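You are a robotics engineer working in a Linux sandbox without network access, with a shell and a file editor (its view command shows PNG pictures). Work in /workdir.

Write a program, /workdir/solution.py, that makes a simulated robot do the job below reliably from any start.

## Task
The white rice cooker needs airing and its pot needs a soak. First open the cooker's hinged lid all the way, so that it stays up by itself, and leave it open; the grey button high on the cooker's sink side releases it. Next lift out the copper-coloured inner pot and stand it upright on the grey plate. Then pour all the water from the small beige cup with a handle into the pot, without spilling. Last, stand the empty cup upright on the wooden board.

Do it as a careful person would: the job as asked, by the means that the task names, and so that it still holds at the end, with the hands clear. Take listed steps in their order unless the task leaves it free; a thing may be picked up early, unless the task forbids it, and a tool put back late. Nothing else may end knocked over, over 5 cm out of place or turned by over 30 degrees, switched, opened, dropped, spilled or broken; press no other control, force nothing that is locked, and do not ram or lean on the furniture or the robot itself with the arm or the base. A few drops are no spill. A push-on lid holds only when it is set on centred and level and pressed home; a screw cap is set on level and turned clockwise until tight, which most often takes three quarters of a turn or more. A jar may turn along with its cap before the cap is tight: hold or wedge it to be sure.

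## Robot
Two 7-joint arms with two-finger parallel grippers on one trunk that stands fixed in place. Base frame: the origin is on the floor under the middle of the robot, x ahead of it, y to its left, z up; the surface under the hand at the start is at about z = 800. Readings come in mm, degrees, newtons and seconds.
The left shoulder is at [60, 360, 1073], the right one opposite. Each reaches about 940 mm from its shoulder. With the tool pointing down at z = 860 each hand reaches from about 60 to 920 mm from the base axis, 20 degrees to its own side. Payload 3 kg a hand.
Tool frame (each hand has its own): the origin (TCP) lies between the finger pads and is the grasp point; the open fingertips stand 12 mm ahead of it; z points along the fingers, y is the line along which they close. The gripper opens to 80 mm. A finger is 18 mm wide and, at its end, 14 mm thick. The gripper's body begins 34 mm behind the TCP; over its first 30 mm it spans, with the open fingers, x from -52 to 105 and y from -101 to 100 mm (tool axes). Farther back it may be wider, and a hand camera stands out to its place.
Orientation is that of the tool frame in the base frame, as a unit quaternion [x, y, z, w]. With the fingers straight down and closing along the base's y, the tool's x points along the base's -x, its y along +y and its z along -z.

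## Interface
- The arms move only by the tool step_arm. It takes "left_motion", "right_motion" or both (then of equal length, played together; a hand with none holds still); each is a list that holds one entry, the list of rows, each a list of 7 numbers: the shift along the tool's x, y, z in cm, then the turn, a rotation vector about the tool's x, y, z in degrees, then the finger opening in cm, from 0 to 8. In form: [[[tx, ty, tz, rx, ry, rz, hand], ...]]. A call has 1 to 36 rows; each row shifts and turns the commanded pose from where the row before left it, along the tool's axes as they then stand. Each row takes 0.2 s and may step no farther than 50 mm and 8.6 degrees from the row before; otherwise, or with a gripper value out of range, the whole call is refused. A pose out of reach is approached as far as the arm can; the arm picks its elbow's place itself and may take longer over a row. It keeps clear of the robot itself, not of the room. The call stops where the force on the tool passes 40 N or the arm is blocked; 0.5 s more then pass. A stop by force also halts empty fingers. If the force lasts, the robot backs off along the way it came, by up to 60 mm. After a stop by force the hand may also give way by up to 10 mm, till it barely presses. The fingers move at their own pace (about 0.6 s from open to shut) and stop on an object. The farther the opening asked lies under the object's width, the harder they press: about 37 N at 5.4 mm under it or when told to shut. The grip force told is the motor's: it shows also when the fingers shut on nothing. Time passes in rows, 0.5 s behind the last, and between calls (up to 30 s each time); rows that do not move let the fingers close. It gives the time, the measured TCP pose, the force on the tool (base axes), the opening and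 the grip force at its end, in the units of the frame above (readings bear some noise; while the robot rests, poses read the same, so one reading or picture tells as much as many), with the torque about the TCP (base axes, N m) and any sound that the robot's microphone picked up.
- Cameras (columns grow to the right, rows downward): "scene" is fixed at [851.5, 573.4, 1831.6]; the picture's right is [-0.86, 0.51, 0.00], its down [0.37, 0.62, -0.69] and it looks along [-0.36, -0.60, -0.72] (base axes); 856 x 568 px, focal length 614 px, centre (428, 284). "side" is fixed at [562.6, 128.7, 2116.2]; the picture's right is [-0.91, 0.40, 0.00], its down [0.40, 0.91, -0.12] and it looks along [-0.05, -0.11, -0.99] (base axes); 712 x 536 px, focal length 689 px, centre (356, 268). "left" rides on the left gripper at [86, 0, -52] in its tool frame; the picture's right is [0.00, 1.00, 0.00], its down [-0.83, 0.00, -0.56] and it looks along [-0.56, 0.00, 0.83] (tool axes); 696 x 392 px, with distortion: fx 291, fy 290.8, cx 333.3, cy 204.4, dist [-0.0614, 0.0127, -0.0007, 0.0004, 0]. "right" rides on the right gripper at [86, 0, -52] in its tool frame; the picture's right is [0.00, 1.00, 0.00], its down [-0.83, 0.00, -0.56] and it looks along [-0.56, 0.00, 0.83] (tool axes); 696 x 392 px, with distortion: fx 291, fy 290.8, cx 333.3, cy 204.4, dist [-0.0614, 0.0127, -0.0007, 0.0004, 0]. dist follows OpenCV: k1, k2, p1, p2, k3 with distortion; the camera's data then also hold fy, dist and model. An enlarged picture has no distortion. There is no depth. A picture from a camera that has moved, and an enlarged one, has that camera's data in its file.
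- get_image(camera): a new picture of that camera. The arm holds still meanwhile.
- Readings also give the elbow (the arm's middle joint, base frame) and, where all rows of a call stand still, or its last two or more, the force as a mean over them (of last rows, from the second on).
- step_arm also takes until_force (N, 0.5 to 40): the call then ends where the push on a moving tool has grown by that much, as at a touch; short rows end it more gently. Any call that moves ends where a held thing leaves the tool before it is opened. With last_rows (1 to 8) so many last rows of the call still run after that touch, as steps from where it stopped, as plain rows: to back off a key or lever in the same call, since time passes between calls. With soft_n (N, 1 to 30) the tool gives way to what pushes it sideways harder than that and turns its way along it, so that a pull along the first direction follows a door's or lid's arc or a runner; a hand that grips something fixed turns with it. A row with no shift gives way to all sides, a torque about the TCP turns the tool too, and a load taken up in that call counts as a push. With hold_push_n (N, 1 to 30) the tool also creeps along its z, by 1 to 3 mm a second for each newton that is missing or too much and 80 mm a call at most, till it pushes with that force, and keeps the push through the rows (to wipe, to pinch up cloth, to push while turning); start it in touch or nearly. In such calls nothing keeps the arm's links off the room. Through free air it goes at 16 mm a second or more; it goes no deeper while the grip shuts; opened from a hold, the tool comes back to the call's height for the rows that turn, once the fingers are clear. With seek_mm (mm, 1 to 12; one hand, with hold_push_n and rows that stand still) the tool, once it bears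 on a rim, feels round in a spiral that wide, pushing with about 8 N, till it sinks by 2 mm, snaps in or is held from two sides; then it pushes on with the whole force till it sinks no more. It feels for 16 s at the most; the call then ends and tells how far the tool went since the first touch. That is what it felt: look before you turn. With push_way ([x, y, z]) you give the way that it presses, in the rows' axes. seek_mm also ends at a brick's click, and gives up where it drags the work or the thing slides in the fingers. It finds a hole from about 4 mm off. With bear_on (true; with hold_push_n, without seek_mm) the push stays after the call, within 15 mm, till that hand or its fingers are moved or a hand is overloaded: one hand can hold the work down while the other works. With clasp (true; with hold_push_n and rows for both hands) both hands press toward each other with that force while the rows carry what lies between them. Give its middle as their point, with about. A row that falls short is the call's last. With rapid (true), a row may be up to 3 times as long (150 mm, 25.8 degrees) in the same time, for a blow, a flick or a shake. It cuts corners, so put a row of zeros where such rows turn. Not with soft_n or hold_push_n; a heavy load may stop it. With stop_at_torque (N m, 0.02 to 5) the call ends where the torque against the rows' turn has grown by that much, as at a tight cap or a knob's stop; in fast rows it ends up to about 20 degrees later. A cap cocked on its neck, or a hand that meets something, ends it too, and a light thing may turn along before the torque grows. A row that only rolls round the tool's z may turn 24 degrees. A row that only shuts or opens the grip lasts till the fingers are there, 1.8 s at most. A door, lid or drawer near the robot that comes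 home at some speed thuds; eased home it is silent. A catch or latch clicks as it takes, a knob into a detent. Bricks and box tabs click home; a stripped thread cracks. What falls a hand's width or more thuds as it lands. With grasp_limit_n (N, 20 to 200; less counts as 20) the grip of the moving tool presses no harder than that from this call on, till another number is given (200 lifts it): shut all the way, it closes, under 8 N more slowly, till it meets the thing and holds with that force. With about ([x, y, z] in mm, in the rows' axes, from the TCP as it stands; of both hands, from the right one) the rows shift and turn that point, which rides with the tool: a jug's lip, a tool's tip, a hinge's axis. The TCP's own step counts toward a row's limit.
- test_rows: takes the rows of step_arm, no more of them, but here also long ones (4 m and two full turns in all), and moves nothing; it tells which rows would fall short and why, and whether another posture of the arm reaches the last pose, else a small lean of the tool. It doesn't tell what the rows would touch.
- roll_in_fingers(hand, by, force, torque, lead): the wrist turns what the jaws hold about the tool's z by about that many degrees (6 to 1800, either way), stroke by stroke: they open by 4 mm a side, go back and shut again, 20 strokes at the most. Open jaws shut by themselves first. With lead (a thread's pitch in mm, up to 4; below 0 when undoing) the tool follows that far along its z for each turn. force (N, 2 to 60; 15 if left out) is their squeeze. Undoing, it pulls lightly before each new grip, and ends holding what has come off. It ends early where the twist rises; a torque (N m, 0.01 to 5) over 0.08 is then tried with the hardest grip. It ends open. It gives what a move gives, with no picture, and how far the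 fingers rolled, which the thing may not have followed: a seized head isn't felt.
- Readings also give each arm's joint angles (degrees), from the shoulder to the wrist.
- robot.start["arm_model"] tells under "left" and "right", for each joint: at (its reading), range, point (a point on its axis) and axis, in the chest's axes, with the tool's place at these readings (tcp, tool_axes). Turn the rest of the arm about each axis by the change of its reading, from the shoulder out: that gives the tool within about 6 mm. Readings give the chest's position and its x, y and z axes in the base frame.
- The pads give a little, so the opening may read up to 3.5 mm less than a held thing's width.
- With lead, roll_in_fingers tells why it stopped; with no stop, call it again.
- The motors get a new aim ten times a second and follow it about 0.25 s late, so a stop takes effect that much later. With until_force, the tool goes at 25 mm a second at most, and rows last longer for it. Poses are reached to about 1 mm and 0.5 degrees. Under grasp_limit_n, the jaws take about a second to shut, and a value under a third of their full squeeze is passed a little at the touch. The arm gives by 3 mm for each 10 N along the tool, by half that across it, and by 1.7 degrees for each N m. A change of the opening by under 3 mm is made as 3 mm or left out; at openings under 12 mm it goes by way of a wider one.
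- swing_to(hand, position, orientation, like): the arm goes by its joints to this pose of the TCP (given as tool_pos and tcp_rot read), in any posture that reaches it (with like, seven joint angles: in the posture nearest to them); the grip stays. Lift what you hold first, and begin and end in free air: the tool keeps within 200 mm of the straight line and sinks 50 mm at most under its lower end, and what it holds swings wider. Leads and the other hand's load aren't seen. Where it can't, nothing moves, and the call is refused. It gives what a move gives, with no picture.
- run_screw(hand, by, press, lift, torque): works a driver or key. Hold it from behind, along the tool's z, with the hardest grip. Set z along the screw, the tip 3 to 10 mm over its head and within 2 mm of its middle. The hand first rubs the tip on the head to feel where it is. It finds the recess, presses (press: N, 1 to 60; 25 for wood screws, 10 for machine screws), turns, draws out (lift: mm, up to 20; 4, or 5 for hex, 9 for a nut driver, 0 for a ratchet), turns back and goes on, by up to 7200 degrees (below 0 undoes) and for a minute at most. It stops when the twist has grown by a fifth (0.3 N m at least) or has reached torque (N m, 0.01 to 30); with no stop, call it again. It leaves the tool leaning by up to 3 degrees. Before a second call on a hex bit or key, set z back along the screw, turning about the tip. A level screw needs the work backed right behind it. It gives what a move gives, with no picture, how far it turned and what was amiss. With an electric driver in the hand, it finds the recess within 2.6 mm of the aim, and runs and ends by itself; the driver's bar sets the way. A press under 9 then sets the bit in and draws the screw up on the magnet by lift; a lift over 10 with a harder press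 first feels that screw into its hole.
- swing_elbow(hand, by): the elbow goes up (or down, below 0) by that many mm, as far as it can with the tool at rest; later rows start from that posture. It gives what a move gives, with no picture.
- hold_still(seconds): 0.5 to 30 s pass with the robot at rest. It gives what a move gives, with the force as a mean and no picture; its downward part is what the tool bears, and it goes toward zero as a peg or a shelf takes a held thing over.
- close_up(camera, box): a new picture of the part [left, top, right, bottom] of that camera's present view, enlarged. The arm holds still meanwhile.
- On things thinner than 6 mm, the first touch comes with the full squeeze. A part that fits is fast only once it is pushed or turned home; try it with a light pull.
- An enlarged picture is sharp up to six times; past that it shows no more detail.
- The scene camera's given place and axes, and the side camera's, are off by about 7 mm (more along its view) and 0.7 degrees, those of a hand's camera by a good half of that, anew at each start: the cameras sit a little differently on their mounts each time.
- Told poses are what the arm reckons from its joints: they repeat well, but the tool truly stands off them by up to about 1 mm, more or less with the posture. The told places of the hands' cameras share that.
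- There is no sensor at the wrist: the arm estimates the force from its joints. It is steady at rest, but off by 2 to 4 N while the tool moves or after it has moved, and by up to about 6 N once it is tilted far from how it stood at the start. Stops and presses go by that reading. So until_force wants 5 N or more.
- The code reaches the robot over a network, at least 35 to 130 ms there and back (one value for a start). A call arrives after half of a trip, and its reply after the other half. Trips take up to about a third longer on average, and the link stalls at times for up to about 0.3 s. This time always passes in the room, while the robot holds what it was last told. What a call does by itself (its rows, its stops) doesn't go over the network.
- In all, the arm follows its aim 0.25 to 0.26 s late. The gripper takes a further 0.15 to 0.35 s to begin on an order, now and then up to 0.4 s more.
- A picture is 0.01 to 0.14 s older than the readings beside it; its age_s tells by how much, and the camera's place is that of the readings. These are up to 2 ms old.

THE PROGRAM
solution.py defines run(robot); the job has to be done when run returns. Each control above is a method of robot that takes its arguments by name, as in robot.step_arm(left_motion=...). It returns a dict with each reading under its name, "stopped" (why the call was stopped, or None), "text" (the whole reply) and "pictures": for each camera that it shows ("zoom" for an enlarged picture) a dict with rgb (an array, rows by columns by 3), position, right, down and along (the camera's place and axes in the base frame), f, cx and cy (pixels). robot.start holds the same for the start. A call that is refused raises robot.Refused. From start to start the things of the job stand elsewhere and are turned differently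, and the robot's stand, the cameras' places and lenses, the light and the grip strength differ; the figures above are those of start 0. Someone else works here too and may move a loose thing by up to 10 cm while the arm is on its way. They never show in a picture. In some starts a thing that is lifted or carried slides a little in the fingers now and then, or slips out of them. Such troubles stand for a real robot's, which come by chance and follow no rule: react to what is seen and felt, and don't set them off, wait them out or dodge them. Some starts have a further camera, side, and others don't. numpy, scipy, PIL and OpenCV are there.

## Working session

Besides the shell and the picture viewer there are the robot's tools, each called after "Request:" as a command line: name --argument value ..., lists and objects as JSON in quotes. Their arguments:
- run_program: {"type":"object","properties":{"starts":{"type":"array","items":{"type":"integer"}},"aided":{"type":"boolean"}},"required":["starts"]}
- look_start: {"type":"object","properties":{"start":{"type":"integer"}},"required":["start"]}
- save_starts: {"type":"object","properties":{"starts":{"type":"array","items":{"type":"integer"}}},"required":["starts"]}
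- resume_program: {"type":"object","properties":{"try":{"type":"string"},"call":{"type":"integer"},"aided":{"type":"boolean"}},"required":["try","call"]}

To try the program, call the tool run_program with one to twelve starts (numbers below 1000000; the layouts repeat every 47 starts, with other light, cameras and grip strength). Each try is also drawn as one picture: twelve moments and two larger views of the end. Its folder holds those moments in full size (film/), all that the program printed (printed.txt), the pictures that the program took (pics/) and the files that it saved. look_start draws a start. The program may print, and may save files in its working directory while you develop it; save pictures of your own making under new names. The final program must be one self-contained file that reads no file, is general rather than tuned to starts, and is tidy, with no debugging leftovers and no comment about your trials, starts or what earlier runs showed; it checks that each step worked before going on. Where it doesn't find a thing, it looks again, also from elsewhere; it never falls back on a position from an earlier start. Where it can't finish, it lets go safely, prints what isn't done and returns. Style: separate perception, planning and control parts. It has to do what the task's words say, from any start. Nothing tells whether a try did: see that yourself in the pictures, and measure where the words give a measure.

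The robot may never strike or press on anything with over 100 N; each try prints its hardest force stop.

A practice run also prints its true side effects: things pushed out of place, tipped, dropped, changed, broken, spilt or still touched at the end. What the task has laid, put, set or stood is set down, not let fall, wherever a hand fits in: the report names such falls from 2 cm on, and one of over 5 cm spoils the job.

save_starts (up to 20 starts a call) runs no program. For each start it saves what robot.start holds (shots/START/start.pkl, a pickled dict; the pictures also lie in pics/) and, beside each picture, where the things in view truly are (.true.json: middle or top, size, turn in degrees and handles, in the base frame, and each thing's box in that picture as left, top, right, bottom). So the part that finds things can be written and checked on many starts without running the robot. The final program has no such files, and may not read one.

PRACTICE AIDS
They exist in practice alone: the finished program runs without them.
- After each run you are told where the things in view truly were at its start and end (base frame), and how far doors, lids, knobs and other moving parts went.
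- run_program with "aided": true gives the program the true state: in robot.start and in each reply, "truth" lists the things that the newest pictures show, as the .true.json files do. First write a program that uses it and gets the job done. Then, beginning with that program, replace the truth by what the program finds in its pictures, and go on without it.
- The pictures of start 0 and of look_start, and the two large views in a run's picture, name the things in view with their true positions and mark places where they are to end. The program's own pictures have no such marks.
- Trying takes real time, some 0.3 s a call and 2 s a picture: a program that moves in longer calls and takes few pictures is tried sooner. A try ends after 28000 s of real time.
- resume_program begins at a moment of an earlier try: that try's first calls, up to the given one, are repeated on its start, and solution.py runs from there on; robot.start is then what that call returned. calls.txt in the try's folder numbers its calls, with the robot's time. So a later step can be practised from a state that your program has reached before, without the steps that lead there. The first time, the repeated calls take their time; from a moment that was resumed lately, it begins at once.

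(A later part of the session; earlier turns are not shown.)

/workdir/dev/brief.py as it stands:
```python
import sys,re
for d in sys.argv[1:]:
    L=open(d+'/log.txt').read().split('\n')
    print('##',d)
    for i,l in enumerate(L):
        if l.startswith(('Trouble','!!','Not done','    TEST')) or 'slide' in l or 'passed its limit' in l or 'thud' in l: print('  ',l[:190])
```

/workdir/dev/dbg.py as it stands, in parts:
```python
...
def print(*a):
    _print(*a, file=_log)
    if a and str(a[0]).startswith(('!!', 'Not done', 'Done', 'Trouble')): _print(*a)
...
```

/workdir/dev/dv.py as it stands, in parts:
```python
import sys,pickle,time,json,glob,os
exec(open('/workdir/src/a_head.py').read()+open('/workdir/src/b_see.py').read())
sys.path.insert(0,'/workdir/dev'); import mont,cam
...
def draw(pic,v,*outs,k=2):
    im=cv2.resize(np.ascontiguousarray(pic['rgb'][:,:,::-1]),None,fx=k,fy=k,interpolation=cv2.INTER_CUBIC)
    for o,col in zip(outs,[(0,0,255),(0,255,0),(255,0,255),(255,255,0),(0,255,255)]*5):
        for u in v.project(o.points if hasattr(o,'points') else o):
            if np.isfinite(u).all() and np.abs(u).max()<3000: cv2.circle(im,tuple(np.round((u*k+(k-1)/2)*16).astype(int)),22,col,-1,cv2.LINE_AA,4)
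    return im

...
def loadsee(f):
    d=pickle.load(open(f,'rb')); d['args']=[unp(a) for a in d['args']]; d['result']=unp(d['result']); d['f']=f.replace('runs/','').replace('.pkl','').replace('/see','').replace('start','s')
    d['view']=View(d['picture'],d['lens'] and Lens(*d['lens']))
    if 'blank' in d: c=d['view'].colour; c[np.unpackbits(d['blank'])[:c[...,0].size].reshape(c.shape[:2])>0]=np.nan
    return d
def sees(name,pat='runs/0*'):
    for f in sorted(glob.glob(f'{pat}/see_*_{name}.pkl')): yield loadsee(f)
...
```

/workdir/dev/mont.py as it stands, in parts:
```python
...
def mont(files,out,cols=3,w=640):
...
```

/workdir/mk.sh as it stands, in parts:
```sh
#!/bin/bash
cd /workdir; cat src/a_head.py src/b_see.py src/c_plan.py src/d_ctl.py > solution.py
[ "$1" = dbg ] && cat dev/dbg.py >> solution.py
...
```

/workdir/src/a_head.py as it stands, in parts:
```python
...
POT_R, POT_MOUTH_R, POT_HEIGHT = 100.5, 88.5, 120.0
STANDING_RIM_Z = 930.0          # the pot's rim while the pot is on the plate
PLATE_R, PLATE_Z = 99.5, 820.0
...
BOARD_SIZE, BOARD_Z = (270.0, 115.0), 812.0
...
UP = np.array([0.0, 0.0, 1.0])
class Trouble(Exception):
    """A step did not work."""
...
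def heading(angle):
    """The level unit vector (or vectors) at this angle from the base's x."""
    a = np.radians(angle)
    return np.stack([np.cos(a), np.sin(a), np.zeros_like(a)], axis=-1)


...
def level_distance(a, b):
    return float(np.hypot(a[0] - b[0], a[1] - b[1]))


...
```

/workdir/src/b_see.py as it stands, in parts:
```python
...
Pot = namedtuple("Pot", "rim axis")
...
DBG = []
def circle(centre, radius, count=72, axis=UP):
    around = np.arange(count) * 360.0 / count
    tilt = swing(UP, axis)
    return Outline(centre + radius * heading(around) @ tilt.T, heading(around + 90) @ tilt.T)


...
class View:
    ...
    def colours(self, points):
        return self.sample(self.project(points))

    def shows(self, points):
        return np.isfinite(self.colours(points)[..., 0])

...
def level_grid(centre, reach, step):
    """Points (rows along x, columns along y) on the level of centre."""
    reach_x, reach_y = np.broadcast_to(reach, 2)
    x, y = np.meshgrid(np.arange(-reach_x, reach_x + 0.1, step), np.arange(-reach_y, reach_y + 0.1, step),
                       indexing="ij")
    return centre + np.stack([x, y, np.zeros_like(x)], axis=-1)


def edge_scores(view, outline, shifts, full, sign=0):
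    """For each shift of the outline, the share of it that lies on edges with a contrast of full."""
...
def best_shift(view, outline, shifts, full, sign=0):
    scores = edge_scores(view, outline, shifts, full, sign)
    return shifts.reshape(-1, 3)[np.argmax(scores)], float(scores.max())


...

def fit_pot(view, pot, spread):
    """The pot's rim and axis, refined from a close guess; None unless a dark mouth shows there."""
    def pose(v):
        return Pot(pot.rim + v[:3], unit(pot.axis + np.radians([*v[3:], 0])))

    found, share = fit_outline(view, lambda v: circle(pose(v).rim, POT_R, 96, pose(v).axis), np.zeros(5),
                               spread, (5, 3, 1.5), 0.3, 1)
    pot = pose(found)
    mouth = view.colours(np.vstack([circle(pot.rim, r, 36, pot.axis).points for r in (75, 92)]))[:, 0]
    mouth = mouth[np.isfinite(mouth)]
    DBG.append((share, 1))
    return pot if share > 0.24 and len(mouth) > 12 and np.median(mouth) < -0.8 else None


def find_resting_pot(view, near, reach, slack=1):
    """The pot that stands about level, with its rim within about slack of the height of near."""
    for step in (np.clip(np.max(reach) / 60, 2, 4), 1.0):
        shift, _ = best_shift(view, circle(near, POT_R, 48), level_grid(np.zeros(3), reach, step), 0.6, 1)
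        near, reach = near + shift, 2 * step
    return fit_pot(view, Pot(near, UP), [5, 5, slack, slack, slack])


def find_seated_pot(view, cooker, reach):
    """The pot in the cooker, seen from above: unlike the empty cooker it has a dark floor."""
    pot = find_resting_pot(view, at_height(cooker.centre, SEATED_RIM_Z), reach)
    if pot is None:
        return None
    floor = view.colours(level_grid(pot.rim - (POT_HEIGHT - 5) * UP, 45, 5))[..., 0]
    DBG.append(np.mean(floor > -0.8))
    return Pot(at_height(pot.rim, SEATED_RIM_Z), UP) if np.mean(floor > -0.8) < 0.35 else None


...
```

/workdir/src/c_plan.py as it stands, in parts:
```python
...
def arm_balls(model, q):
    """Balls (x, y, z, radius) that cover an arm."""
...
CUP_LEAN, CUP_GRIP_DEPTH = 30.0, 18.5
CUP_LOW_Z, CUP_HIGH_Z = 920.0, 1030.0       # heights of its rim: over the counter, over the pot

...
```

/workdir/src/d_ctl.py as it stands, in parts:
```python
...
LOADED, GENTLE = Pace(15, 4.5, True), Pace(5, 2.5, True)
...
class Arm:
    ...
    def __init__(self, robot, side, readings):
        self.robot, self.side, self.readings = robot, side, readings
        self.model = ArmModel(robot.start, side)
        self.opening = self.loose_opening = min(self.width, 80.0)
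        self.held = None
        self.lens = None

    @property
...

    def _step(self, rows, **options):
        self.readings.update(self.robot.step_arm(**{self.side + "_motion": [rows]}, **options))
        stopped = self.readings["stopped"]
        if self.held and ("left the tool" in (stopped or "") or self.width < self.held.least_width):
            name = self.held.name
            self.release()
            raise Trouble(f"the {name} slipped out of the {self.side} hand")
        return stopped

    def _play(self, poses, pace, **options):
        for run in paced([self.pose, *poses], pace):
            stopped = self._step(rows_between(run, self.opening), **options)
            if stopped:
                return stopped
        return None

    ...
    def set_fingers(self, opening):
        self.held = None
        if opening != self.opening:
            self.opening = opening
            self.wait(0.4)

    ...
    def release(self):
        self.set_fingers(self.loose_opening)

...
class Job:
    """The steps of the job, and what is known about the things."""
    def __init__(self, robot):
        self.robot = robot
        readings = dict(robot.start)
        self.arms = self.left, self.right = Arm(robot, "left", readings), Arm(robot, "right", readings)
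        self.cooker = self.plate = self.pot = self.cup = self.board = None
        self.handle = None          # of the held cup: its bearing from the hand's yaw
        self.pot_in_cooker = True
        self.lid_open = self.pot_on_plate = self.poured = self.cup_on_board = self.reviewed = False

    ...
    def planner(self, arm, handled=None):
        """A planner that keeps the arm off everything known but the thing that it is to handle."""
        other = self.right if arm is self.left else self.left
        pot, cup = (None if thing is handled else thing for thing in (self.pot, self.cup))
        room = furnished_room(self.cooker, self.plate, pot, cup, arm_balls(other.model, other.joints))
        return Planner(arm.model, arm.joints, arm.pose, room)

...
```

Request:
run_program --starts '[57,102,58,59,60,61]' --aided true

```text
start 57: the program ran to its end; ended at 207 s after 106 calls; force stops 0; side effects: none; picture: runs/028_start57/film.png
truly, at the start (base frame, mm): rice cooker lid middle [767.0, 110.0, 1016.0], turned to 1.5 degrees (shut 0.0, open 86.0); side plate middle [355.0, 180.0, 810.0], turned -90.0 degrees; cup middle [399.0, -276.0, 834.0], turned 136.0 degrees; wooden board middle [580.0, -339.0, 809.0], turned -82.0 degrees
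truly, at the end (base frame, mm): rice cooker lid middle [789.0, -28.0, 1121.0], turned to 86.0 degrees (shut 0.0, open 86.0); inner pot middle [356.0, 182.0, 871.0], turned 117.0 degrees; side plate middle [356.0, 180.0, 810.0], turned -91.0 degrees; cup middle [601.0, -350.0, 849.0], turned -30.0 degrees; wooden board middle [580.0, -339.0, 809.0], turned -82.0 degrees
truly, parts that move: rice cooker lid turns from 0 (shut) to 86 (open) degrees: 1.5 at the start, 1.5 to 86 on the way, 86 at the end; lid release button slides from 0 (shut) to 5 (open) mm: -0 at the start, -0 to 3.5 on the way, -0 at the end; cook lever slides from 0 (shut) to 14 (open) mm: -0 at the start, -0 to -0 on the way, -0 at the end; tap knob turns from 0 (shut) to 180 (open) degrees: 0 at the start, 0 to 0 on the way, 0 at the end; soap pump slides from 0 (shut) to 16 (open) mm: -0 at the start, -0 to -0 on the way, -0 at the end; right soap box clip turns from 0 (shut) to 90 (open) degrees: 60 at the start, 60 to 60 on the way, 60 at the end; stove knob turns from 0 (shut) to 160 (open) degrees: 0 at the start, 0 to 0 on the way, 0 at the end
Trouble: the cup slipped out of the right hand.
Done.

start 102: the program ran to its end; ended at 191 s after 99 calls; force stops 0; side effects: none; picture: runs/028_start102/film.png
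truly, at the start (base frame, mm): rice cooker lid middle [767.0, 60.0, 1016.0], turned to 1.5 degrees (shut 0.0, open 86.0); side plate middle [308.0, 109.0, 810.0], turned -7.0 degrees; cup middle [271.0, -107.0, 834.0], turned 24.0 degrees; wooden board middle [560.0, -392.0, 806.0], turned -142.0 degrees
truly, at the end (base frame, mm): rice cooker lid middle [789.0, -79.0, 1121.0], turned to 86.0 degrees (shut 0.0, open 86.0); inner pot middle [306.0, 111.0, 871.0], turned 102.0 degrees; side plate middle [308.0, 109.0, 810.0], turned -7.0 degrees; cup middle [550.0, -395.0, 846.0], turned -112.0 degrees; wooden board middle [560.0, -392.0, 806.0], turned -142.0 degrees
truly, parts that move: rice cooker lid turns from 0 (shut) to 86 (open) degrees: 1.5 at the start, 1.5 to 86 on the way, 86 at the end; lid release button slides from 0 (shut) to 5 (open) mm: -0 at the start, -0 to 4.4 on the way, -0 at the end; cook lever slides from 0 (shut) to 14 (open) mm: -0 at the start, -0 to -0 on the way, -0 at the end; tap knob turns from 0 (shut) to 180 (open) degrees: 0 at the start, 0 to 0 on the way, 0 at the end; soap pump slides from 0 (shut) to 16 (open) mm: -0 at the start, -0 to -0 on the way, -0 at the end; right soap box clip turns from 0 (shut) to 90 (open) degrees: 60 at the start, 60 to 60 on the way, 60 at the end; stove knob turns from 0 (shut) to 160 (open) degrees: 0 at the start, 0 to 0 on the way, 0 at the end
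!! MISSED 21 find_resting_pot
!! MISSED 23 find_board
Done.

start 58: the program ran to its end; ended at 190 s after 91 calls; force stops 0; side effects: none; picture: runs/028_start58/film.png
truly, at the start (base frame, mm): rice cooker lid middle [817.0, 110.0, 1016.0], turned to 1.5 degrees (shut 0.0, open 86.0); side plate middle [370.0, 92.0, 810.0], turned 114.0 degrees; cup middle [349.0, -175.0, 834.0], turned -52.0 degrees; wooden board middle [598.0, -416.0, 809.0], turned 2.0 degrees
truly, at the end (base frame, mm): rice cooker lid middle [839.0, -29.0, 1121.0], turned to 86.0 degrees (shut 0.0, open 86.0); inner pot middle [368.0, 90.0, 870.0], turned -169.0 degrees; side plate middle [370.0, 90.0, 810.0], turned 114.0 degrees; cup middle [604.0, -406.0, 849.0], turned 53.0 degrees; wooden board middle [598.0, -416.0, 809.0], turned 2.0 degrees
truly, parts that move: rice cooker lid turns from 0 (shut) to 86 (open) degrees: 1.5 at the start, 1.5 to 86 on the way, 86 at the end; lid release button slides from 0 (shut) to 5 (open) mm: -0 at the start, -0 to 5 on the way, -0 at the end; cook lever slides from 0 (shut) to 14 (open) mm: -0 at the start, -0 to -0 on the way, -0 at the end; tap knob turns from 0 (shut) to 180 (open) degrees: 0 at the start, 0 to 0 on the way, 0 at the end; soap pump slides from 0 (shut) to 16 (open) mm: -0 at the start, -0 to -0 on the way, -0 at the end; right soap box clip turns from 0 (shut) to 90 (open) degrees: 60 at the start, 60 to 60 on the way, 60 at the end; stove knob turns from 0 (shut) to 160 (open) degrees: 0 at the start, 0 to 0 on the way, 0 at the end
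Done.

start 59: the program ran to its end; ended at 206 s after 98 calls; force stops 0; side effects: none; picture: runs/028_start59/film.png
truly, at the start (base frame, mm): rice cooker lid middle [717.0, 110.0, 1016.0], turned to 1.5 degrees (shut 0.0, open 86.0); side plate middle [295.0, 272.0, 810.0], turned -99.0 degrees; cup middle [342.0, -128.0, 834.0], turned -96.0 degrees; wooden board middle [384.0, -351.0, 806.0], turned -96.0 degrees
truly, at the end (base frame, mm): rice cooker lid middle [739.0, -29.0, 1121.0], turned to 86.0 degrees (shut 0.0, open 86.0); inner pot middle [295.0, 272.0, 870.0], turned 117.0 degrees; side plate middle [295.0, 272.0, 810.0], turned -100.0 degrees; cup middle [371.0, -363.0, 846.0], turned -149.0 degrees; wooden board middle [384.0, -351.0, 806.0], turned -96.0 degrees; rice paddle middle [776.0, -232.0, 1054.0], turned 90.0 degrees; lid release button middle [695.0, 249.0, 963.0], slid to -0.0 (shut 0.0, open 5.0)
truly, parts that move: rice cooker lid turns from 0 (shut) to 86 (open) degrees: 1.5 at the start, 1.5 to 86 on the way, 86 at the end; lid release button slides from 0 (shut) to 5 (open) mm: -0 at the start, -0 to 4 on the way, -0 at the end; cook lever slides from 0 (shut) to 14 (open) mm: -0 at the start, -0 to -0 on the way, -0 at the end; tap knob turns from 0 (shut) to 180 (open) degrees: 0 at the start, 0 to 0 on the way, 0 at the end; soap pump slides from 0 (shut) to 16 (open) mm: -0 at the start, -0 to -0 on the way, -0 at the end; right soap box clip turns from 0 (shut) to 90 (open) degrees: 60 at the start, 60 to 60 on the way, 60 at the end; stove knob turns from 0 (shut) to 160 (open) degrees: 0 at the start, 0 to 0 on the way, 0 at the end
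!! MISSED 21 find_resting_pot
Done.

start 60: the program ran to its end; ended at 234 s after 120 calls; force stops 0; side effects: none; picture: runs/028_start60/film.png
truly, at the start (base frame, mm): rice cooker lid middle [817.0, 110.0, 1016.0], turned to 1.5 degrees (shut 0.0, open 86.0); side plate middle [417.0, 312.0, 810.0], turned -2.0 degrees; cup middle [333.0, 111.0, 834.0], turned 65.0 degrees; wooden board middle [592.0, -276.0, 806.0], turned 43.0 degrees
truly, at the end (base frame, mm): rice cooker lid middle [839.0, -29.0, 1121.0], turned to 86.0 degrees (shut 0.0, open 86.0); inner pot middle [412.0, 307.0, 871.0], turned 117.0 degrees; side plate middle [417.0, 310.0, 810.0], turned -4.0 degrees; cup middle [590.0, -269.0, 846.0], turned 74.0 degrees; wooden board middle [592.0, -276.0, 806.0], turned 43.0 degrees
truly, parts that move: rice cooker lid turns from 0 (shut) to 86 (open) degrees: 1.5 at the start, 1.5 to 86 on the way, 86 at the end; lid release button slides from 0 (shut) to 5 (open) mm: -0 at the start, -0 to 3.3 on the way, -0 at the end; cook lever slides from 0 (shut) to 14 (open) mm: -0 at the start, -0 to -0 on the way, -0 at the end; tap knob turns from 0 (shut) to 180 (open) degrees: 0 at the start, 0 to 0 on the way, 0 at the end; soap pump slides from 0 (shut) to 16 (open) mm: -0 at the start, -0 to -0 on the way, -0 at the end; right soap box clip turns from 0 (shut) to 90 (open) degrees: 60 at the start, 60 to 60 on the way, 60 at the end; stove knob turns from 0 (shut) to 160 (open) degrees: 0 at the start, 0 to 0 on the way, 0 at the end; hair claw wing turns from 0 (shut) to 45 (open) degrees: -0 at the start, -0 to -0 on the way, -0 at the end
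Trouble: the left hand has no proper hold of the pot.
Trouble: the pot slipped out of the right hand.
!! MISSED 17 find_plate
!! MISSED 25 find_resting_pot
Done.

start 61: the program ran to its end; ended at 190 s after 89 calls; force stops 0; side effects: none; picture: runs/028_start61/film.png
truly, at the start (base frame, mm): rice cooker lid middle [767.0, 60.0, 1016.0], turned to 1.5 degrees (shut 0.0, open 86.0); side plate middle [327.0, 28.0, 810.0], turned -74.0 degrees; cup middle [329.0, -202.0, 834.0], turned -15.0 degrees; wooden board middle [437.0, -448.0, 806.0], turned -120.0 degrees
truly, at the end (base frame, mm): rice cooker lid middle [789.0, -79.0, 1121.0], turned to 86.0 degrees (shut 0.0, open 86.0); inner pot middle [327.0, 25.0, 870.0], turned -168.0 degrees; side plate middle [327.0, 25.0, 810.0], turned -75.0 degrees; cup middle [433.0, -462.0, 846.0], turned -102.0 degrees; wooden board middle [437.0, -448.0, 806.0], turned -120.0 degrees
truly, parts that move: rice cooker lid turns from 0 (shut) to 86 (open) degrees: 1.5 at the start, 1.5 to 86 on the way, 86 at the end; lid release button slides from 0 (shut) to 5 (open) mm: -0 at the start, -0 to 5 on the way, -0 at the end; cook lever slides from 0 (shut) to 14 (open) mm: -0 at the start, -0 to -0 on the way, -0 at the end; tap knob turns from 0 (shut) to 180 (open) degrees: 0 at the start, 0 to 0 on the way, 0 at the end; soap pump slides from 0 (shut) to 16 (open) mm: -0 at the start, -0 to -0 on the way, -0 at the end; right soap box clip turns from 0 (shut) to 90 (open) degrees: 60 at the start, 60 to 60 on the way, 60 at the end; stove knob turns from 0 (shut) to 160 (open) degrees: 0 at the start, 0 to 0 on the way, 0 at the end; pot sensor slides from 0 (shut) to 5 (open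) mm: -0 at the start, -0 to -0 on the way, -0 at the end
Done.
```

```bash
cd /workdir && python3 dev/brief.py runs/028*; echo; awk '/== take_cup/{f=1} f' runs/028_start57/log.txt | cut -c1-200 | sed -n 8,24p; echo; awk '/== lift_pot/{f=1} /== stand_pot/{f=0} f' runs/028_start60/log.txt | cut -c1-200 | head -90
```

```text
## runs/028_start102
       TEST right hand would fall short: row 7, 8, 9, 10, 11, 12, 13, 14, 15, 16, 17, 18, 19, 20 (row 7: joint 5, 6 at its end (1 is at the shoulder); short by 12.0 mm and 4.0 degrees; another 
       TEST right hand would fall short: row 7, 8, 9, 10, 11, 12, 13, 14, 15, 16, 17, 18, 19, 20 (row 7: joint 5, 6 at its end (1 is at the shoulder); short by 12.0 mm and 4.0 degrees; another 
       TEST right hand would fall short: row 5, 6, 7, 8, 9, 10, 11, 12, 13, 14, 15, 16, 17, 18, 19, 20, 21, 22 (row 5: joint 5, 6 at its end (1 is at the shoulder); short by 5.0 mm and 1.0 degr
   SEE 19 find_cup_slide -> [0.007, -1.0, 0.0] | true [257.3, -114.1, 864.0] yaw 24.0 tilt 0 now None (0.0s) [0.41]
   SEE 20 find_cup_slide -> [0.5, 3.0, -1.0] | true [289.4, 100.8, 996.0] yaw -80.0 tilt 1 now None (0.0s) [0.51]
   !! MISSED 21 find_resting_pot
   !! MISSED 23 find_board
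## runs/028_start57
   SEE 19 find_cup_slide -> [-1.3, 1.2, -1.0] | true [409.8, -286.4, 864.0] yaw 136.0 tilt 0 now None (0.0s) [0.56]
   Trouble: the cup slipped out of the right hand.
   SEE 22 find_cup_slide -> [-1.3, 1.2, -1.0] | true [416.0, -183.2, 864.0] yaw 137.0 tilt 0 now None (0.0s) [0.59]
   SEE 23 find_cup_slide -> [-1.4, -0.5, -1.0] | true [377.5, 192.1, 996.0] yaw 165.0 tilt 0 now None (0.0s) [0.52]
## runs/028_start58
   SEE 19 find_cup_slide -> [-1.2, 1.4, 0.0] | true [341.0, -163.0, 864.0] yaw -53.0 tilt 0 now None (0.0s) [0.47]
       TEST right hand would fall short: row 30 (row 30: the arm would meet the other arm; short by 6.0 mm and 7.0 degrees; no clear posture reaches the last pose from here; it does with the to
   SEE 20 find_cup_slide -> [-0.7, 3.1, -1.0] | true [375.6, 78.9, 996.0] yaw -96.0 tilt 0 now None (0.0s) [0.52]
## runs/028_start59
   SEE 19 find_cup_slide -> [-1.7, -0.5, 0.0] | true [342.6, -113.1, 864.0] yaw -96.0 tilt 0 now None (0.0s) [0.51]
   SEE 20 find_cup_slide -> [-0.643, 0.766, -1.0] | true [276.4, 272.4, 997.0] yaw 76.0 tilt 0 now None (0.0s) [0.64]
   !! MISSED 21 find_resting_pot
## runs/028_start60
   Trouble: the left hand has no proper hold of the pot.
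   Trouble: the pot slipped out of the right hand.
   !! MISSED 17 find_plate
   SEE 23 find_cup_slide -> [0.0, 0.0, 0.0] | true [325.7, 96.4, 864.0] yaw 65.0 tilt 0 now None (0.0s) [0.59]
   SEE 24 find_cup_slide -> [0.0, 0.0, -2.0] | true [395.5, 314.9, 996.0] yaw -15.0 tilt 0 now None (0.0s) [0.63]
   !! MISSED 25 find_resting_pot
## runs/028_start61
   SEE 19 find_cup_slide -> [-4.6, 0.4, -2.0] | true [314.5, -197.1, 865.0] yaw -15.0 tilt 0 now None (0.0s) [0.45]
   SEE 20 find_cup_slide -> [0.5, 3.1, -1.0] | true [328.4, 9.6, 996.0] yaw -103.0 tilt 0 now None (0.0s) [0.48]

SEE 18 find_cup -> ([409.5, -286.0, 868.0] 136.0) | true [409.8, -286.4, 834.0] yaw 136.0 tilt 0 now None (0.0s) [0.7, 0.96, 0.7, 0.96, 0.46]
  125.9 r  3 p[ 411.1 -285.5  892. ] w80.0 F[ 0  0 -1] q[  16    3   -8  143    9   64 -170]  
  128.0 r  8 p[ 411.  -286.1  852.2] w80.0 F[-1  0  0] q[  16    8   -8  144   11   58 -172]  
  129.8 r  2 p[ 411.  -286.2  852.3] w67.4 F[-1 -1  0] q[  16    8   -8  144   11   58 -172]  
          held [409.8, -285.4, 834.0] yaw 136.0 tilt 0 now None in tool [-2.5 -9.4 22.6]
  131.6 r  6 p[ 411.2 -287.   882.6] w67.4 F[-1  0 -3] q[  16    4   -8  143   10   62 -171]  
          held [409.8, -286.4, 864.0] yaw 136.0 tilt 0 now None in tool [-2.5 -9.1 22.9]
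== check_grip
SEE 19 find_cup_slide -> [-1.3, 1.2, -1.0] | true [409.8, -286.4, 864.0] yaw 136.0 tilt 0 now None (0.0s) [0.56]
== pour
  135.0 r 19 p[ 396.3 -154.   916.7] w0.0 F[-1  1 -1] q[  24    4    2  137   14   67 -162] stopped in row 11 (right hand): the held thing left the tool; the commanded 
  136.7 r  2 p[ 396.5 -154.   916.7] w80.0 F[-1  1 -1] q[  24    4    2  137   14   67 -162]  
Trouble: the cup slipped out of the right hand.
== withdraw
== withdraw
== take_cup
  141.1 r 18 p[ 405.2 -249.9 1037.2] w80.0 F[0 0 0] q[ 11 -30  20 154 -26  60 -79]  

== lift_pot
   28.7 l  2 p[ 769.9  405.1 1049.5] w30.0 F[4 0 2] q[-12  39 -10  79  73  93  60]  
   30.3 r  2 p[ 626.1    9.6 1100. ] w25.8 F[ 3  0 -3] q[  38   11   -8  107 -153    3 -115]  
   31.2 r  1 p[ 627.6   11.7 1101.4] w25.8 F[ 2  1 -3] q[  38   12   -8  106 -154    2 -114]  
   38.6 l 33 p[ 747.8  175.4 1105.7] w30.0 F[1 0 1] q[  14   30    2   70   -1   79 -118]  
SEE 7 find_seated_pot -> ([816.9, 111.2, 986.0] [0.0, 0.0, 1.0]) | true [817.0, 112.0, 926.0] yaw -91.0 tilt 0 now None (0.1s) [0.94, 1.0, 0.14]
   40.8 l  7 p[ 748.4  175.8 1006.4] w30.0 F[ 0 -2  1] q[  15   33    0   81    0   66 -118]  
   43.8 l 13 p[748.2 175.8 993.8] w30.0 F[1 0 2] q[  15   33    0   82    0   65 -118] stopped in row 12 (left hand): the force on the tool changed by as much as  
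   45.2 l  2 p[748.2 175.7 993.8] w11.6 F[2 0 2] q[  15   33    0   82    0   64 -118]  
          held [814.0, 110.0, 926.0] yaw -93.0 tilt 0 now None in tool [-3.4 93.1 67.6]
   47.9 l 11 p[ 747.9  174.9 1047.7] w11.5 F[ 4 -3 -6] q[  15   31    1   78   -1   71 -118]  
          held [811.0, 113.0, 973.0] yaw -93.0 tilt 4 now None in tool [-2.7 88.7 74.3]
SEE 8 find_held_pot -> ([814.1, 110.2, 1031.5] [0.063, -0.056, 0.996]) | true [811.0, 113.0, 973.0] yaw -93.0 tilt 4 now None (0.4s) [0.72, 1.0]
   50.2 r  6 p[ 690.5   43.9 1039.6] w25.8 F[ 2 -1 -3] q[  29   27    2   93 -153    6 -116]  
   52.4 r  8 p[ 722.5   62.4 1034.9] w25.8 F[ 2 -1 -4] q[  31   34   -2   82 -148    1 -120]  
   53.9 r  2 p[ 723.    62.  1035.8] w7.7 F[ 3 -1 -2] q[  31   34   -2   82 -148    1 -120]  
          held [812.0, 113.0, 973.0] yaw -93.0 tilt 4 now None in tool [  3.  -13.9 119.4]
   55.4 l  2 p[ 748.2  175.4 1047.5] w30.5 F[ 2 -2  1] q[  14   31    1   78   -1   71 -118] stopped in row 2 (right hand): the held thing left the tool; the commanded  
   57.8 l  9 p[ 752.7  171.6 1005. ] w30.5 F[1 0 2] q[  14   34    1   79   -1   67 -118]  
   59.2 l  2 p[ 752.7  171.6 1004.9] w0.0 F[1 0 2] q[  14   34    1   79   -1   67 -118]  
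   60.6 l  2 p[ 752.7  171.6 1004.9] w30.0 F[1 0 2] q[  14   34    1   79   -1   67 -118]  
Trouble: the left hand has no proper hold of the pot.
== withdraw
   63.6 l 12 p[ 752.4  171.4 1064.6] w30.0 F[ 1  0 -1] q[  14   32    2   74   -1   74 -117]  
   66.8 l 13 p[ 752.9  171.4 1124.9] w30.0 F[0 0 0] q[  14   33    2   64   -1   84 -117]  
== withdraw
   69.1 r 35 p[ 722.6   62.7 1004.3] w0.0 F[ 3  1 -2] q[  29   36    2   83 -152    4 -118] stopped in row 8 (right hand): the force on the tool changed by as much as  
   70.4 r  2 p[ 723.8   62.5 1010.6] w23.4 F[5 0 8] q[  28   36    2   83 -152    5 -118]  
Trouble: the pot slipped out of the right hand.
== lift_pot
   72.0 r  4 p[ 627.    10.3 1095.1] w26.0 F[ 2  0 -4] q[  30   12   -1  107 -150    3 -120]  
   72.9 l  1 p[ 747.5  175.6 1106.4] w30.0 F[1 0 2] q[  14   30    2   70   -1   79 -118]  
SEE 9 find_seated_pot -> ([815.2, 110.4, 986.0] [0.0, 0.0, 1.0]) | true [815.0, 111.0, 926.0] yaw -99.0 tilt 0 now None (0.2s) [1.0, 1.0, 0.13]
   75.1 l  7 p[ 746.8  174.8 1006.4] w30.0 F[ 0 -1  2] q[  13   32    3   82   -1   66 -117]  
   78.1 l 13 p[746.2 174.9 993.9] w30.0 F[ 1 -1  3] q[  13   33    3   83   -1   64 -117] stopped in row 12 (left hand): the force on the tool changed by as much as  
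   79.5 l  2 p[745.7 174.1 993.8] w12.5 F[ 0 -3  2] q[  13   33    3   83   -1   64 -117]  
          held [817.0, 114.0, 926.0] yaw -96.0 tilt 0 now None in tool [ 5.  92.9 68.1]
   82.3 l 11 p[ 746.7  174.9 1047.3] w12.0 F[ 3 -3 -6] q[  13   31    3   78   -2   71 -117]  
          held [814.0, 116.0, 973.0] yaw -95.0 tilt 5 now None in tool [ 2.5 89.2 74.5]
SEE 10 find_held_pot -> ([816.2, 116.3, 1031.1] [0.101, -0.015, 0.995]) | true [814.0, 116.0, 973.0] yaw -95.0 tilt 5 now None (0.4s) [0.69, 1.0]
   84.6 r  6 p[ 692.9   50.2 1046.1] w26.0 F[ 2  0 -3] q[  30   28    1   91 -150    4 -120]  
   86.8 r  8 p[ 725.2   68.1 1040.2] w26.0 F[ 2  0 -3] q[  32   35   -3   80 -144    0 -124]  
   88.3 r  2 p[ 726.    68.3 1040.9] w6.2 F[2 0 0] q[  31   35   -3   80 -145    1 -123]  
          held [814.0, 116.0, 972.0] yaw -95.0 tilt 4 now None in tool [  0.7 -21.  119.7]
   90.2 l  2 p[ 747.   175.1 1047.2] w30.1 F[ 0 -1  1] q[  13   31    3   78   -2   71 -117]  
   92.6 l  9 p[ 750.9  171.1 1006.5] w30.1 F[ 2 -1  0] q[  13   34    3   80   -2   66 -117]  
   94.0 l  2 p[ 750.9  171.2 1006. ] w3.8 F[ 1 -1  1] q[  13   34    3   80   -2   67 -117]  
          held [813.0, 111.0, 963.0] yaw -96.0 tilt 7 now None in tool [-1.5 86.8 42.4]
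   95.4 r  2 p[ 725.7   67.9 1039.5] w26.0 F[ 2  0 -2] q[  32   35   -3   80 -144    1 -123]  
   97.7 r  9 p[ 625.3    9.7 1101.3] w26.0 F[ 4  1 -4] q[  30   11    1  108 -150    4 -119]  
SEE 11 find_held_pot -> ([817.0, 115.7, 1020.2] [0.141, 0.051, 0.989]) | true [813.0, 111.0, 962.0] yaw -96.0 tilt 7 now None (0.4s) [0.5, 1.0]
  100.3 l  4 p[ 752.1  166.3 1005. ] w3.8 F[0 0 0] q[  16   30    2   88   -7   56 -112]  
          held [820.0, 109.0, 967.0] yaw -97.0 tilt 1 now None in tool [-1.1 86.3 43.5]
  106.7 l 25 p[ 750.3  167.1 1128.4] w3.8 F[ 1 -2 -5] q[  15   26    3   76   -7   71 -114]  
          held [818.0, 109.0, 1091.0] yaw -97.0 tilt 2 now None in tool [-1.9 86.4 43.5]
```

```bash
cd /workdir && cat > dev/t15.py <<'E'
exec(open('/workdir/dev/dv.py').read())
ims=[]
for d in sees('find_resting_pot',sys.argv[1]):
    v=d['view']
    if not np.isnan(v.colour).any(): continue
    t=d['truth']['inner pot']; c=np.array(t['centre'])+59*UP
    vis=v.shows(circle(c,POT_R,96).points).mean()
    DBG.clear(); r=find_resting_pot(v,*d['args']); sh=DBG[0][0]
    # decoys: pretend that it is looked for 250 mm off
    dec=[]
    for a in range(0,360,60):
        DBG.clear(); q=find_resting_pot(v,c+260*heading(a),130); 
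        if DBG: dec.append((round(DBG[0][0],2),q is not None))
    print(d['f'][:12].ljust(12),'vis %.2f share %.2f'%(vis,sh),None if r is None else np.round(r.rim-c),max(dec))
    if r is None or vis<.4: ims.append(draw(d['picture'],v,circle(c,POT_R,96),k=1))
mont.mont(ims[:9],'/workdir/out/m.png',3,480)
E
python3 dev/t15.py 'runs/02[78]*'
```

```text
027_s102_21_ vis 0.33 share 0.26 [ 1. -1.  0.] (0.17, False)
027_s53_19_f vis 0.54 share 0.39 [-1.  4. -0.] (0.24, False)
027_s54_19_f vis 0.53 share 0.26 [ 2.  1. -1.] (0.15, False)
027_s55_19_f vis 0.43 share 0.24 None (0.17, False)
027_s56_19_f vis 0.43 share 0.19 None (0.24, False)
027_s57_19_f vis 0.56 share 0.45 [-2. -0.  1.] (0.08, False)
028_s102_21_ vis 0.34 share 0.19 None (0.11, False)
028_s57_24_f vis 0.56 share 0.40 [-1.  0. -0.] (0.09, False)
028_s58_21_f vis 0.44 share 0.25 [1. 0. 0.] (0.18, False)
028_s59_21_f vis 0.53 share 0.19 None (0.13, False)
028_s60_25_f vis 0.52 share 0.18 None (0.15, False)
028_s61_21_f vis 0.43 share 0.42 [0. 2. 0.] (0.19, False)
```

View /workdir/out/m.png

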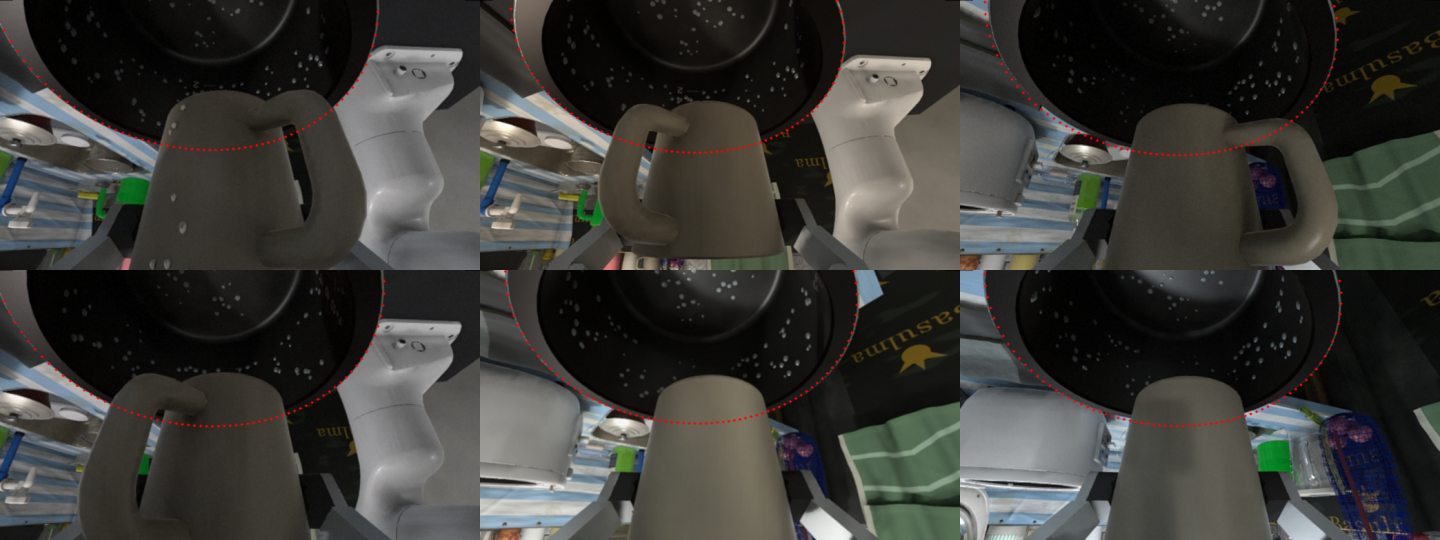

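```bash
cd /workdir && python3 - <<'E'
s=open('src/b_see.py').read()
s=s.replace("def fit_pot(view, pot, spread):","def fit_pot(view, pot, spread, least_share=0.24):")
s=s.replace("return pot if share > 0.24 and","return pot if share > least_share and")
old=s[s.index('def find_resting_pot'):s.index('def find_seated_pot')]
new='''def find_resting_pot(view, near, reach, slack=1):
    """The pot that stands about level, with its rim within about slack of the height of near.

    Less of its rim needs to show if the best match of all is just where the pot was expected.
    """
    rim = near
    for step in (np.clip(np.max(reach) / 60, 2, 4), 1.0):
        shift, _ = best_shift(view, circle(rim, POT_R, 48), level_grid(np.zeros(3), reach, step), 0.6, 1)
        rim, reach = rim + shift, 2 * step
    return fit_pot(view, Pot(rim, UP), [5, 5, slack, slack, slack], 0.14 if level_distance(rim, near) < 8 else 0.24)


'''
s=s.replace(old,new)
open('src/b_see.py','w').write(s)

s=open('src/d_ctl.py').read()
old=s[s.index('    def _step(self'):s.index('    def _play(self')]
new='''    def _step(self, rows, **options):
        self.readings.update(self.robot.step_arm(**{self.side + "_motion": [rows]}, **options))
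        stopped = self.readings["stopped"]
        for arm in (self, self.other):
            arm.check_hold(stopped or "")
        return stopped

    def check_hold(self, stopped):
        lost = f"({self.side} hand)" in stopped and "left the tool" in stopped
        if self.held and (lost or self.width < self.held.least_width):
            name = self.held.name
            self.release()
            raise Trouble(f"the {name} slipped out of the {self.side} hand")

'''
s=s.replace(old,new)
s=s.replace('''        self.held = None
        self.lens = None
''','''        self.held = self.lens = self.other = None
''')
s=s.replace('''        self.cooker = self.plate = self.pot = self.cup = self.board = None
''','''        self.left.other, self.right.other = self.right, self.left
        self.cooker = self.plate = self.pot = self.cup = self.board = None
''')
s=s.replace('''        other = self.right if arm is self.left else self.left
''','').replace("arm_balls(other.model, other.joints)","arm_balls(arm.other.model, arm.other.joints)")
open('src/d_ctl.py','w').write(s)
E
python3 dev/t15.py 'runs/02[78]*'; grep -h "left the tool" runs/028_start*/log.txt | cut -c95-200; grep -n "MISSED 17" -B8 -A12 runs/028_start60/log.txt | cut -c1-200;  grep -n "MISSED 23" -B5 -A8 runs/028_start102/log.txt | cut -c1-200
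```

```text
027_s102_21_ vis 0.33 share 0.26 [ 1. -1.  0.] (0.17, False)
027_s53_19_f vis 0.54 share 0.39 [-1.  4. -0.] (0.24, False)
027_s54_19_f vis 0.53 share 0.26 [ 2.  1. -1.] (0.15, False)
027_s55_19_f vis 0.43 share 0.24 [ 0. -0.  0.] (0.17, False)
027_s56_19_f vis 0.43 share 0.19 None (0.24, False)
027_s57_19_f vis 0.56 share 0.45 [-2. -0.  1.] (0.08, False)
028_s102_21_ vis 0.34 share 0.19 [ 0.  2. -0.] (0.11, False)
028_s57_24_f vis 0.56 share 0.40 [-1.  0. -0.] (0.09, False)
028_s58_21_f vis 0.44 share 0.25 [1. 0. 0.] (0.18, False)
028_s59_21_f vis 0.53 share 0.19 None (0.13, False)
028_s60_25_f vis 0.52 share 0.18 None (0.15, False)
028_s61_21_f vis 0.43 share 0.42 [0. 2. 0.] (0.19, False)
opped in row 11 (right hand): the held thing left the tool; the commanded 
topped in row 2 (right hand): the held thing left the tool; the commanded  
91-          held [411.0, 306.0, 873.0] yaw 116.0 tilt 1 now None in tool [ 1.8 86.9 46.7]
92-  144.5 l  2 p[498.3 290.9 913.7] w30.0 F[1 0 0] q[ 16  -1  -9 146   9  38  78]  
93-  147.9 l 14 p[498.7 291.2 984.4] w30.0 F[ 2  0 -2] q[ 16 -10  -8 143   5  49  81]  
94-  151.6 l 14 p[ 452.3  259.5 1308.4] w30.0 F[ 1 -1  1] q[ 21  -1 -11  82   8 132  14]  
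95-== check_pot
96-  152.6 r  1 p[ 260.9   91.6 1104.9] w79.9 F[ 3  0 -2] q[ 44 -24  21 146  34  31  11]  
97-SEE 16 find_resting_pot -> ([416.6, 309.1, 930.3] [0.0, 0.0, 1.0]) | true [412.0, 307.0, 871.0] yaw 117.0 tilt 2 now None (0.1s) [0.46, 1.0]
98-SEE 17 find_plate -> None | true [417.0, 310.0, 810.0] yaw -4.0 tilt 0 now None (0.3s) [0.19, 0.56, 0.96]
99:!! MISSED 17 find_plate
100-  154.6 r  4 p[ 388.9   43.4 1103.8] w79.9 F[ 2  2 -1] q[ 43 -11   0 130  37  55 -36]  
101-SEE 18 find_resting_pot -> ([415.8, 307.4, 930.7] [0.0, 0.0, 1.0]) | true [412.0, 307.0, 871.0] yaw 117.0 tilt 2 now None (0.2s) [0.46, 1.0]
102-SEE 19 find_plate -> [414.2, 303.5, 820.0] | true [417.0, 310.0, 810.0] yaw -4.0 tilt 0 now None (0.3s) [0.31, 0.56, 0.96]
103-== take_cup
104-== search
105-  158.6 r 13 p[ 450.2 -259.5 1310.2] w79.9 F[1 2 0] q[ 24  -1 -13  83   8 132  15]  
106-SEE 20 find_board -> ([582.0, -280.0, 812.0] 42) | true [592.0, -276.0, 806.0] yaw 43.0 tilt 0 now None (0.2s) [0.93, 0.07, 0.01]
107-  161.9 r 11 p[ 364.3   76.  1035.6] w79.9 F[1 1 1] q[ 39  12   6 109  26  82  36]  
108-SEE 21 find_cup_on_something -> ([324.5, 95.5, 868.0] 64.0) | true [326.7, 97.4, 834.0] yaw 65.0 tilt 0 now None (0.1s) [0.84, 1.0, 0.35, 0.51, 0.66, 0.66]
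109-  166.1 r 16 p[325.2  93.  936.5] w79.9 F[ 4  1 -1] q[ 42   4  18 141  58  21 -92]  
110-SEE 22 find_cup -> ([326.0, 98.5, 868.0] 64.0) | true [326.7, 97.4, 834.0] yaw 65.0 tilt 0 now None (0.0s) [0.68, 0.79, 0.68, 0.79, 0.59]
111-  167.4 r  3 p[325.8  98.  892.3] w79.9 F[ 3  2 -1] q[  46   11   16  138   67   17 -102]  
111-  165.6 r 21 p[ 419.9 -143.5  977.3] w66.2 F[0 2 1] q[ 65 -25 -39 165  15  12 -53]  
112-          held [421.3, -141.1, 960.0] yaw -95.0 tilt 1 now None in tool [18.4 -5.3  9.3]
113-  170.4 r 21 p[ 556.7 -389.5  905. ] w65.9 F[-1  1  0] q[  93  -24 -102  148   16   13  -79]  
114-          held [558.4, -387.0, 888.0] yaw -111.0 tilt 1 now None in tool [18.2 -4.5  9.1]
115-SEE 23 find_board -> None | true [560.0, -392.0, 806.0] yaw -142.0 tilt 0 now None (0.1s) [0.2, 0.08, 0.0]
116:!! MISSED 23 find_board
117-== search
118-SEE 24 find_board -> ([554.0, -384.0, 812.0] 36) | true [560.0, -392.0, 806.0] yaw -142.0 tilt 0 now None (0.2s) [0.83, 0.1, 0.03]
119-  172.2 r  4 p[ 553.8 -384.3  904.8] w65.9 F[0 1 0] q[  93  -24 -102  148   16   13  -78]  
120-          held [555.4, -382.0, 888.0] yaw -111.0 tilt 1 now None in tool [18.3 -4.6  8.8]
121-  178.9 r 35 p[ 554.5 -384.3  863.7] w65.9 F[0 1 0] q[ 105  -28 -115  148   13    7  -78] stopped in row 31 (right hand): the force on the tool changed by as much as 
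122-          held [556.4, -381.0, 847.0] yaw -111.0 tilt 1 now None in tool [17.4 -4.2  9.3]
123-  180.2 r  2 p[ 554.5 -384.3  863.7] w79.9 F[0 0 0] q[ 105  -28 -115  148   13    7  -78]  
124-  183.6 r 14 p[ 554.7 -383.5  932.7] w79.9 F[0 0 1] q[ 83 -21 -92 148  15  17 -75]  
```

```bash
cd /workdir && cat > /tmp/t.py <<'E'
exec(open('/workdir/dev/dv.py').read())
for f in ('027_start56/see_19','028_start59/see_21','028_start60/see_25','028_start58/see_21'):
    d=loadsee('runs/'+f+'_find_resting_pot.pkl'); v=d['view']; near=d['args'][0]; c=np.array(d['truth']['inner pot']['centre'])+59*UP
    for sign,full,n in ((1,.6,48),(1,.3,96),(0,.3,96)):
        g=level_grid(np.zeros(3),130,2.17).reshape(-1,3); sc=edge_scores(v,circle(near,POT_R,n),g,full,sign)
        k=sc.argmax(); close=np.linalg.norm(near+g-c,axis=1)<5
        print(f,sign,full,'near err',np.round(near-c),'best',np.round(near+g[k]-c),round(sc[k],3),'at true',round(sc[close].max(),3))
    print(np.nanmedian(v.colours(np.vstack([circle(c, r, 36).points for r in (75, 92)]))[:, 0]))
E
python3 /tmp/t.py
```

```text
027_start56/see_19 1 0.6 near err [2. 0. 0.] best [-13.   9.   0.] 0.19 at true 0.119
027_start56/see_19 1 0.3 near err [2. 0. 0.] best [-13.   9.   0.] 0.218 at true 0.178
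027_start56/see_19 0 0.3 near err [2. 0. 0.] best [124.  29.   0.] 0.294 at true 0.256
-2.1138525
028_start59/see_21 1 0.6 near err [-0.  1.  0.] best [-9.  9.  0.] 0.218 at true 0.15
028_start59/see_21 1 0.3 near err [-0.  1.  0.] best [-5. 12.  0.] 0.254 at true 0.188
028_start59/see_21 0 0.3 near err [-0.  1.  0.] best [-0.  1.  0.] 0.344 at true 0.344
-1.9680694
028_start60/see_25 1 0.6 near err [4. 0. 1.] best [-18.   1.   1.] 0.199 at true 0.135
028_start60/see_25 1 0.3 near err [4. 0. 1.] best [-18.   3.   1.] 0.219 at true 0.187
028_start60/see_25 0 0.3 near err [4. 0. 1.] best [-7. -4.  1.] 0.322 at true 0.29
-1.953561
028_start58/see_21 1 0.6 near err [-1.  6.  0.] best [ 1. -0.  0.] 0.229 at true 0.229
028_start58/see_21 1 0.3 near err [-1.  6.  0.] best [ 1. -0.  0.] 0.276 at true 0.276
028_start58/see_21 0 0.3 near err [-1.  6.  0.] best [ 1. -0.  0.] 0.373 at true 0.373
-1.6737748
```

```bash
cd /workdir && sed -i 's/CUP_LOW_Z, CUP_HIGH_Z = 920.0, 1030.0/CUP_LOW_Z, CUP_HIGH_Z = 905.0, 1030.0/' src/c_plan.py && cat > dev/fault.py <<'E'

# ---- dev only: forced faults
_once = set()
def _first(k):
    if k in FAULT and k not in _once: _once.add(k); print('!! FAULT', k); return True
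_ppc = plan_pot_carry
_mp = Job.move_pot
def _move_pot(s, poses, pace):
    if pace is LOADED and _first('pot_drop'):
        k = int(len(poses) * 0.62)
        _mp(s, poses[:k], pace); s.left.set_fingers(30); raise Trouble('dropped')
    _mp(s, poses, pace)
Job.move_pot = _move_pot
_sp = Job.steer_pot
def _steer(s, rim):
    if abs(rim[2] - STANDING_RIM_Z - 16) < 1 and _first('pot_off'): rim = rim + [25, -25, 0]
    _sp(s, rim)
Job.steer_pot = _steer
_se = Job.search
def _search(s, find, height, *arms):
    r = _se(s, find, height, *arms)
    if height == PLATE_Z and _first('plate_moved'): r = r + [50, 75, 0]
    if height == BOARD_Z and _first('board_moved'): r = r._replace(centre=r.centre + [-80, 55, 0])
    return r
Job.search = _search
_la = Job.look_at
def _look_at(s, arm, target, distance, find, *a):
    r = _la(s, arm, target, distance, find, *a)
    if isinstance(r, Cup) and _first('cup_moved'): r = r._replace(rim=r.rim + [60, -70, 0])
    return r
Job.look_at = _look_at
_po = Job.pour
def _pour(s):
    if _first('pot_moved'): s.pot = s.pot._replace(rim=s.pot.rim + [-40, -60, 0])
    _po(s)
Job.pour = _pour
_fs = find_cup_slide
_cnt = [0]
def find_cup_slide(*a):
    _cnt[0] += 1
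    if _cnt[0] == 1 and _first('slide1') or _cnt[0] == 3 and _first('slide2'): return np.array([0, 0, -20.])
    return _fs(*a)
E
cat > mk.sh <<'E'
#!/bin/bash
cd /workdir; cat src/a_head.py src/b_see.py src/c_plan.py src/d_ctl.py > solution.py
[ "$1" = dbg ] && cat dev/dbg.py >> solution.py
[ -n "$2" ] && { echo "FAULT = '$2'.split(',')" >> solution.py; cat dev/fault.py >> solution.py; }
python3 -c "import ast;ast.parse(open('/workdir/solution.py').read())"
E
./mk.sh dbg pot_drop,cup_moved,board_moved,slide1,slide2
```

```text
(no output)
```

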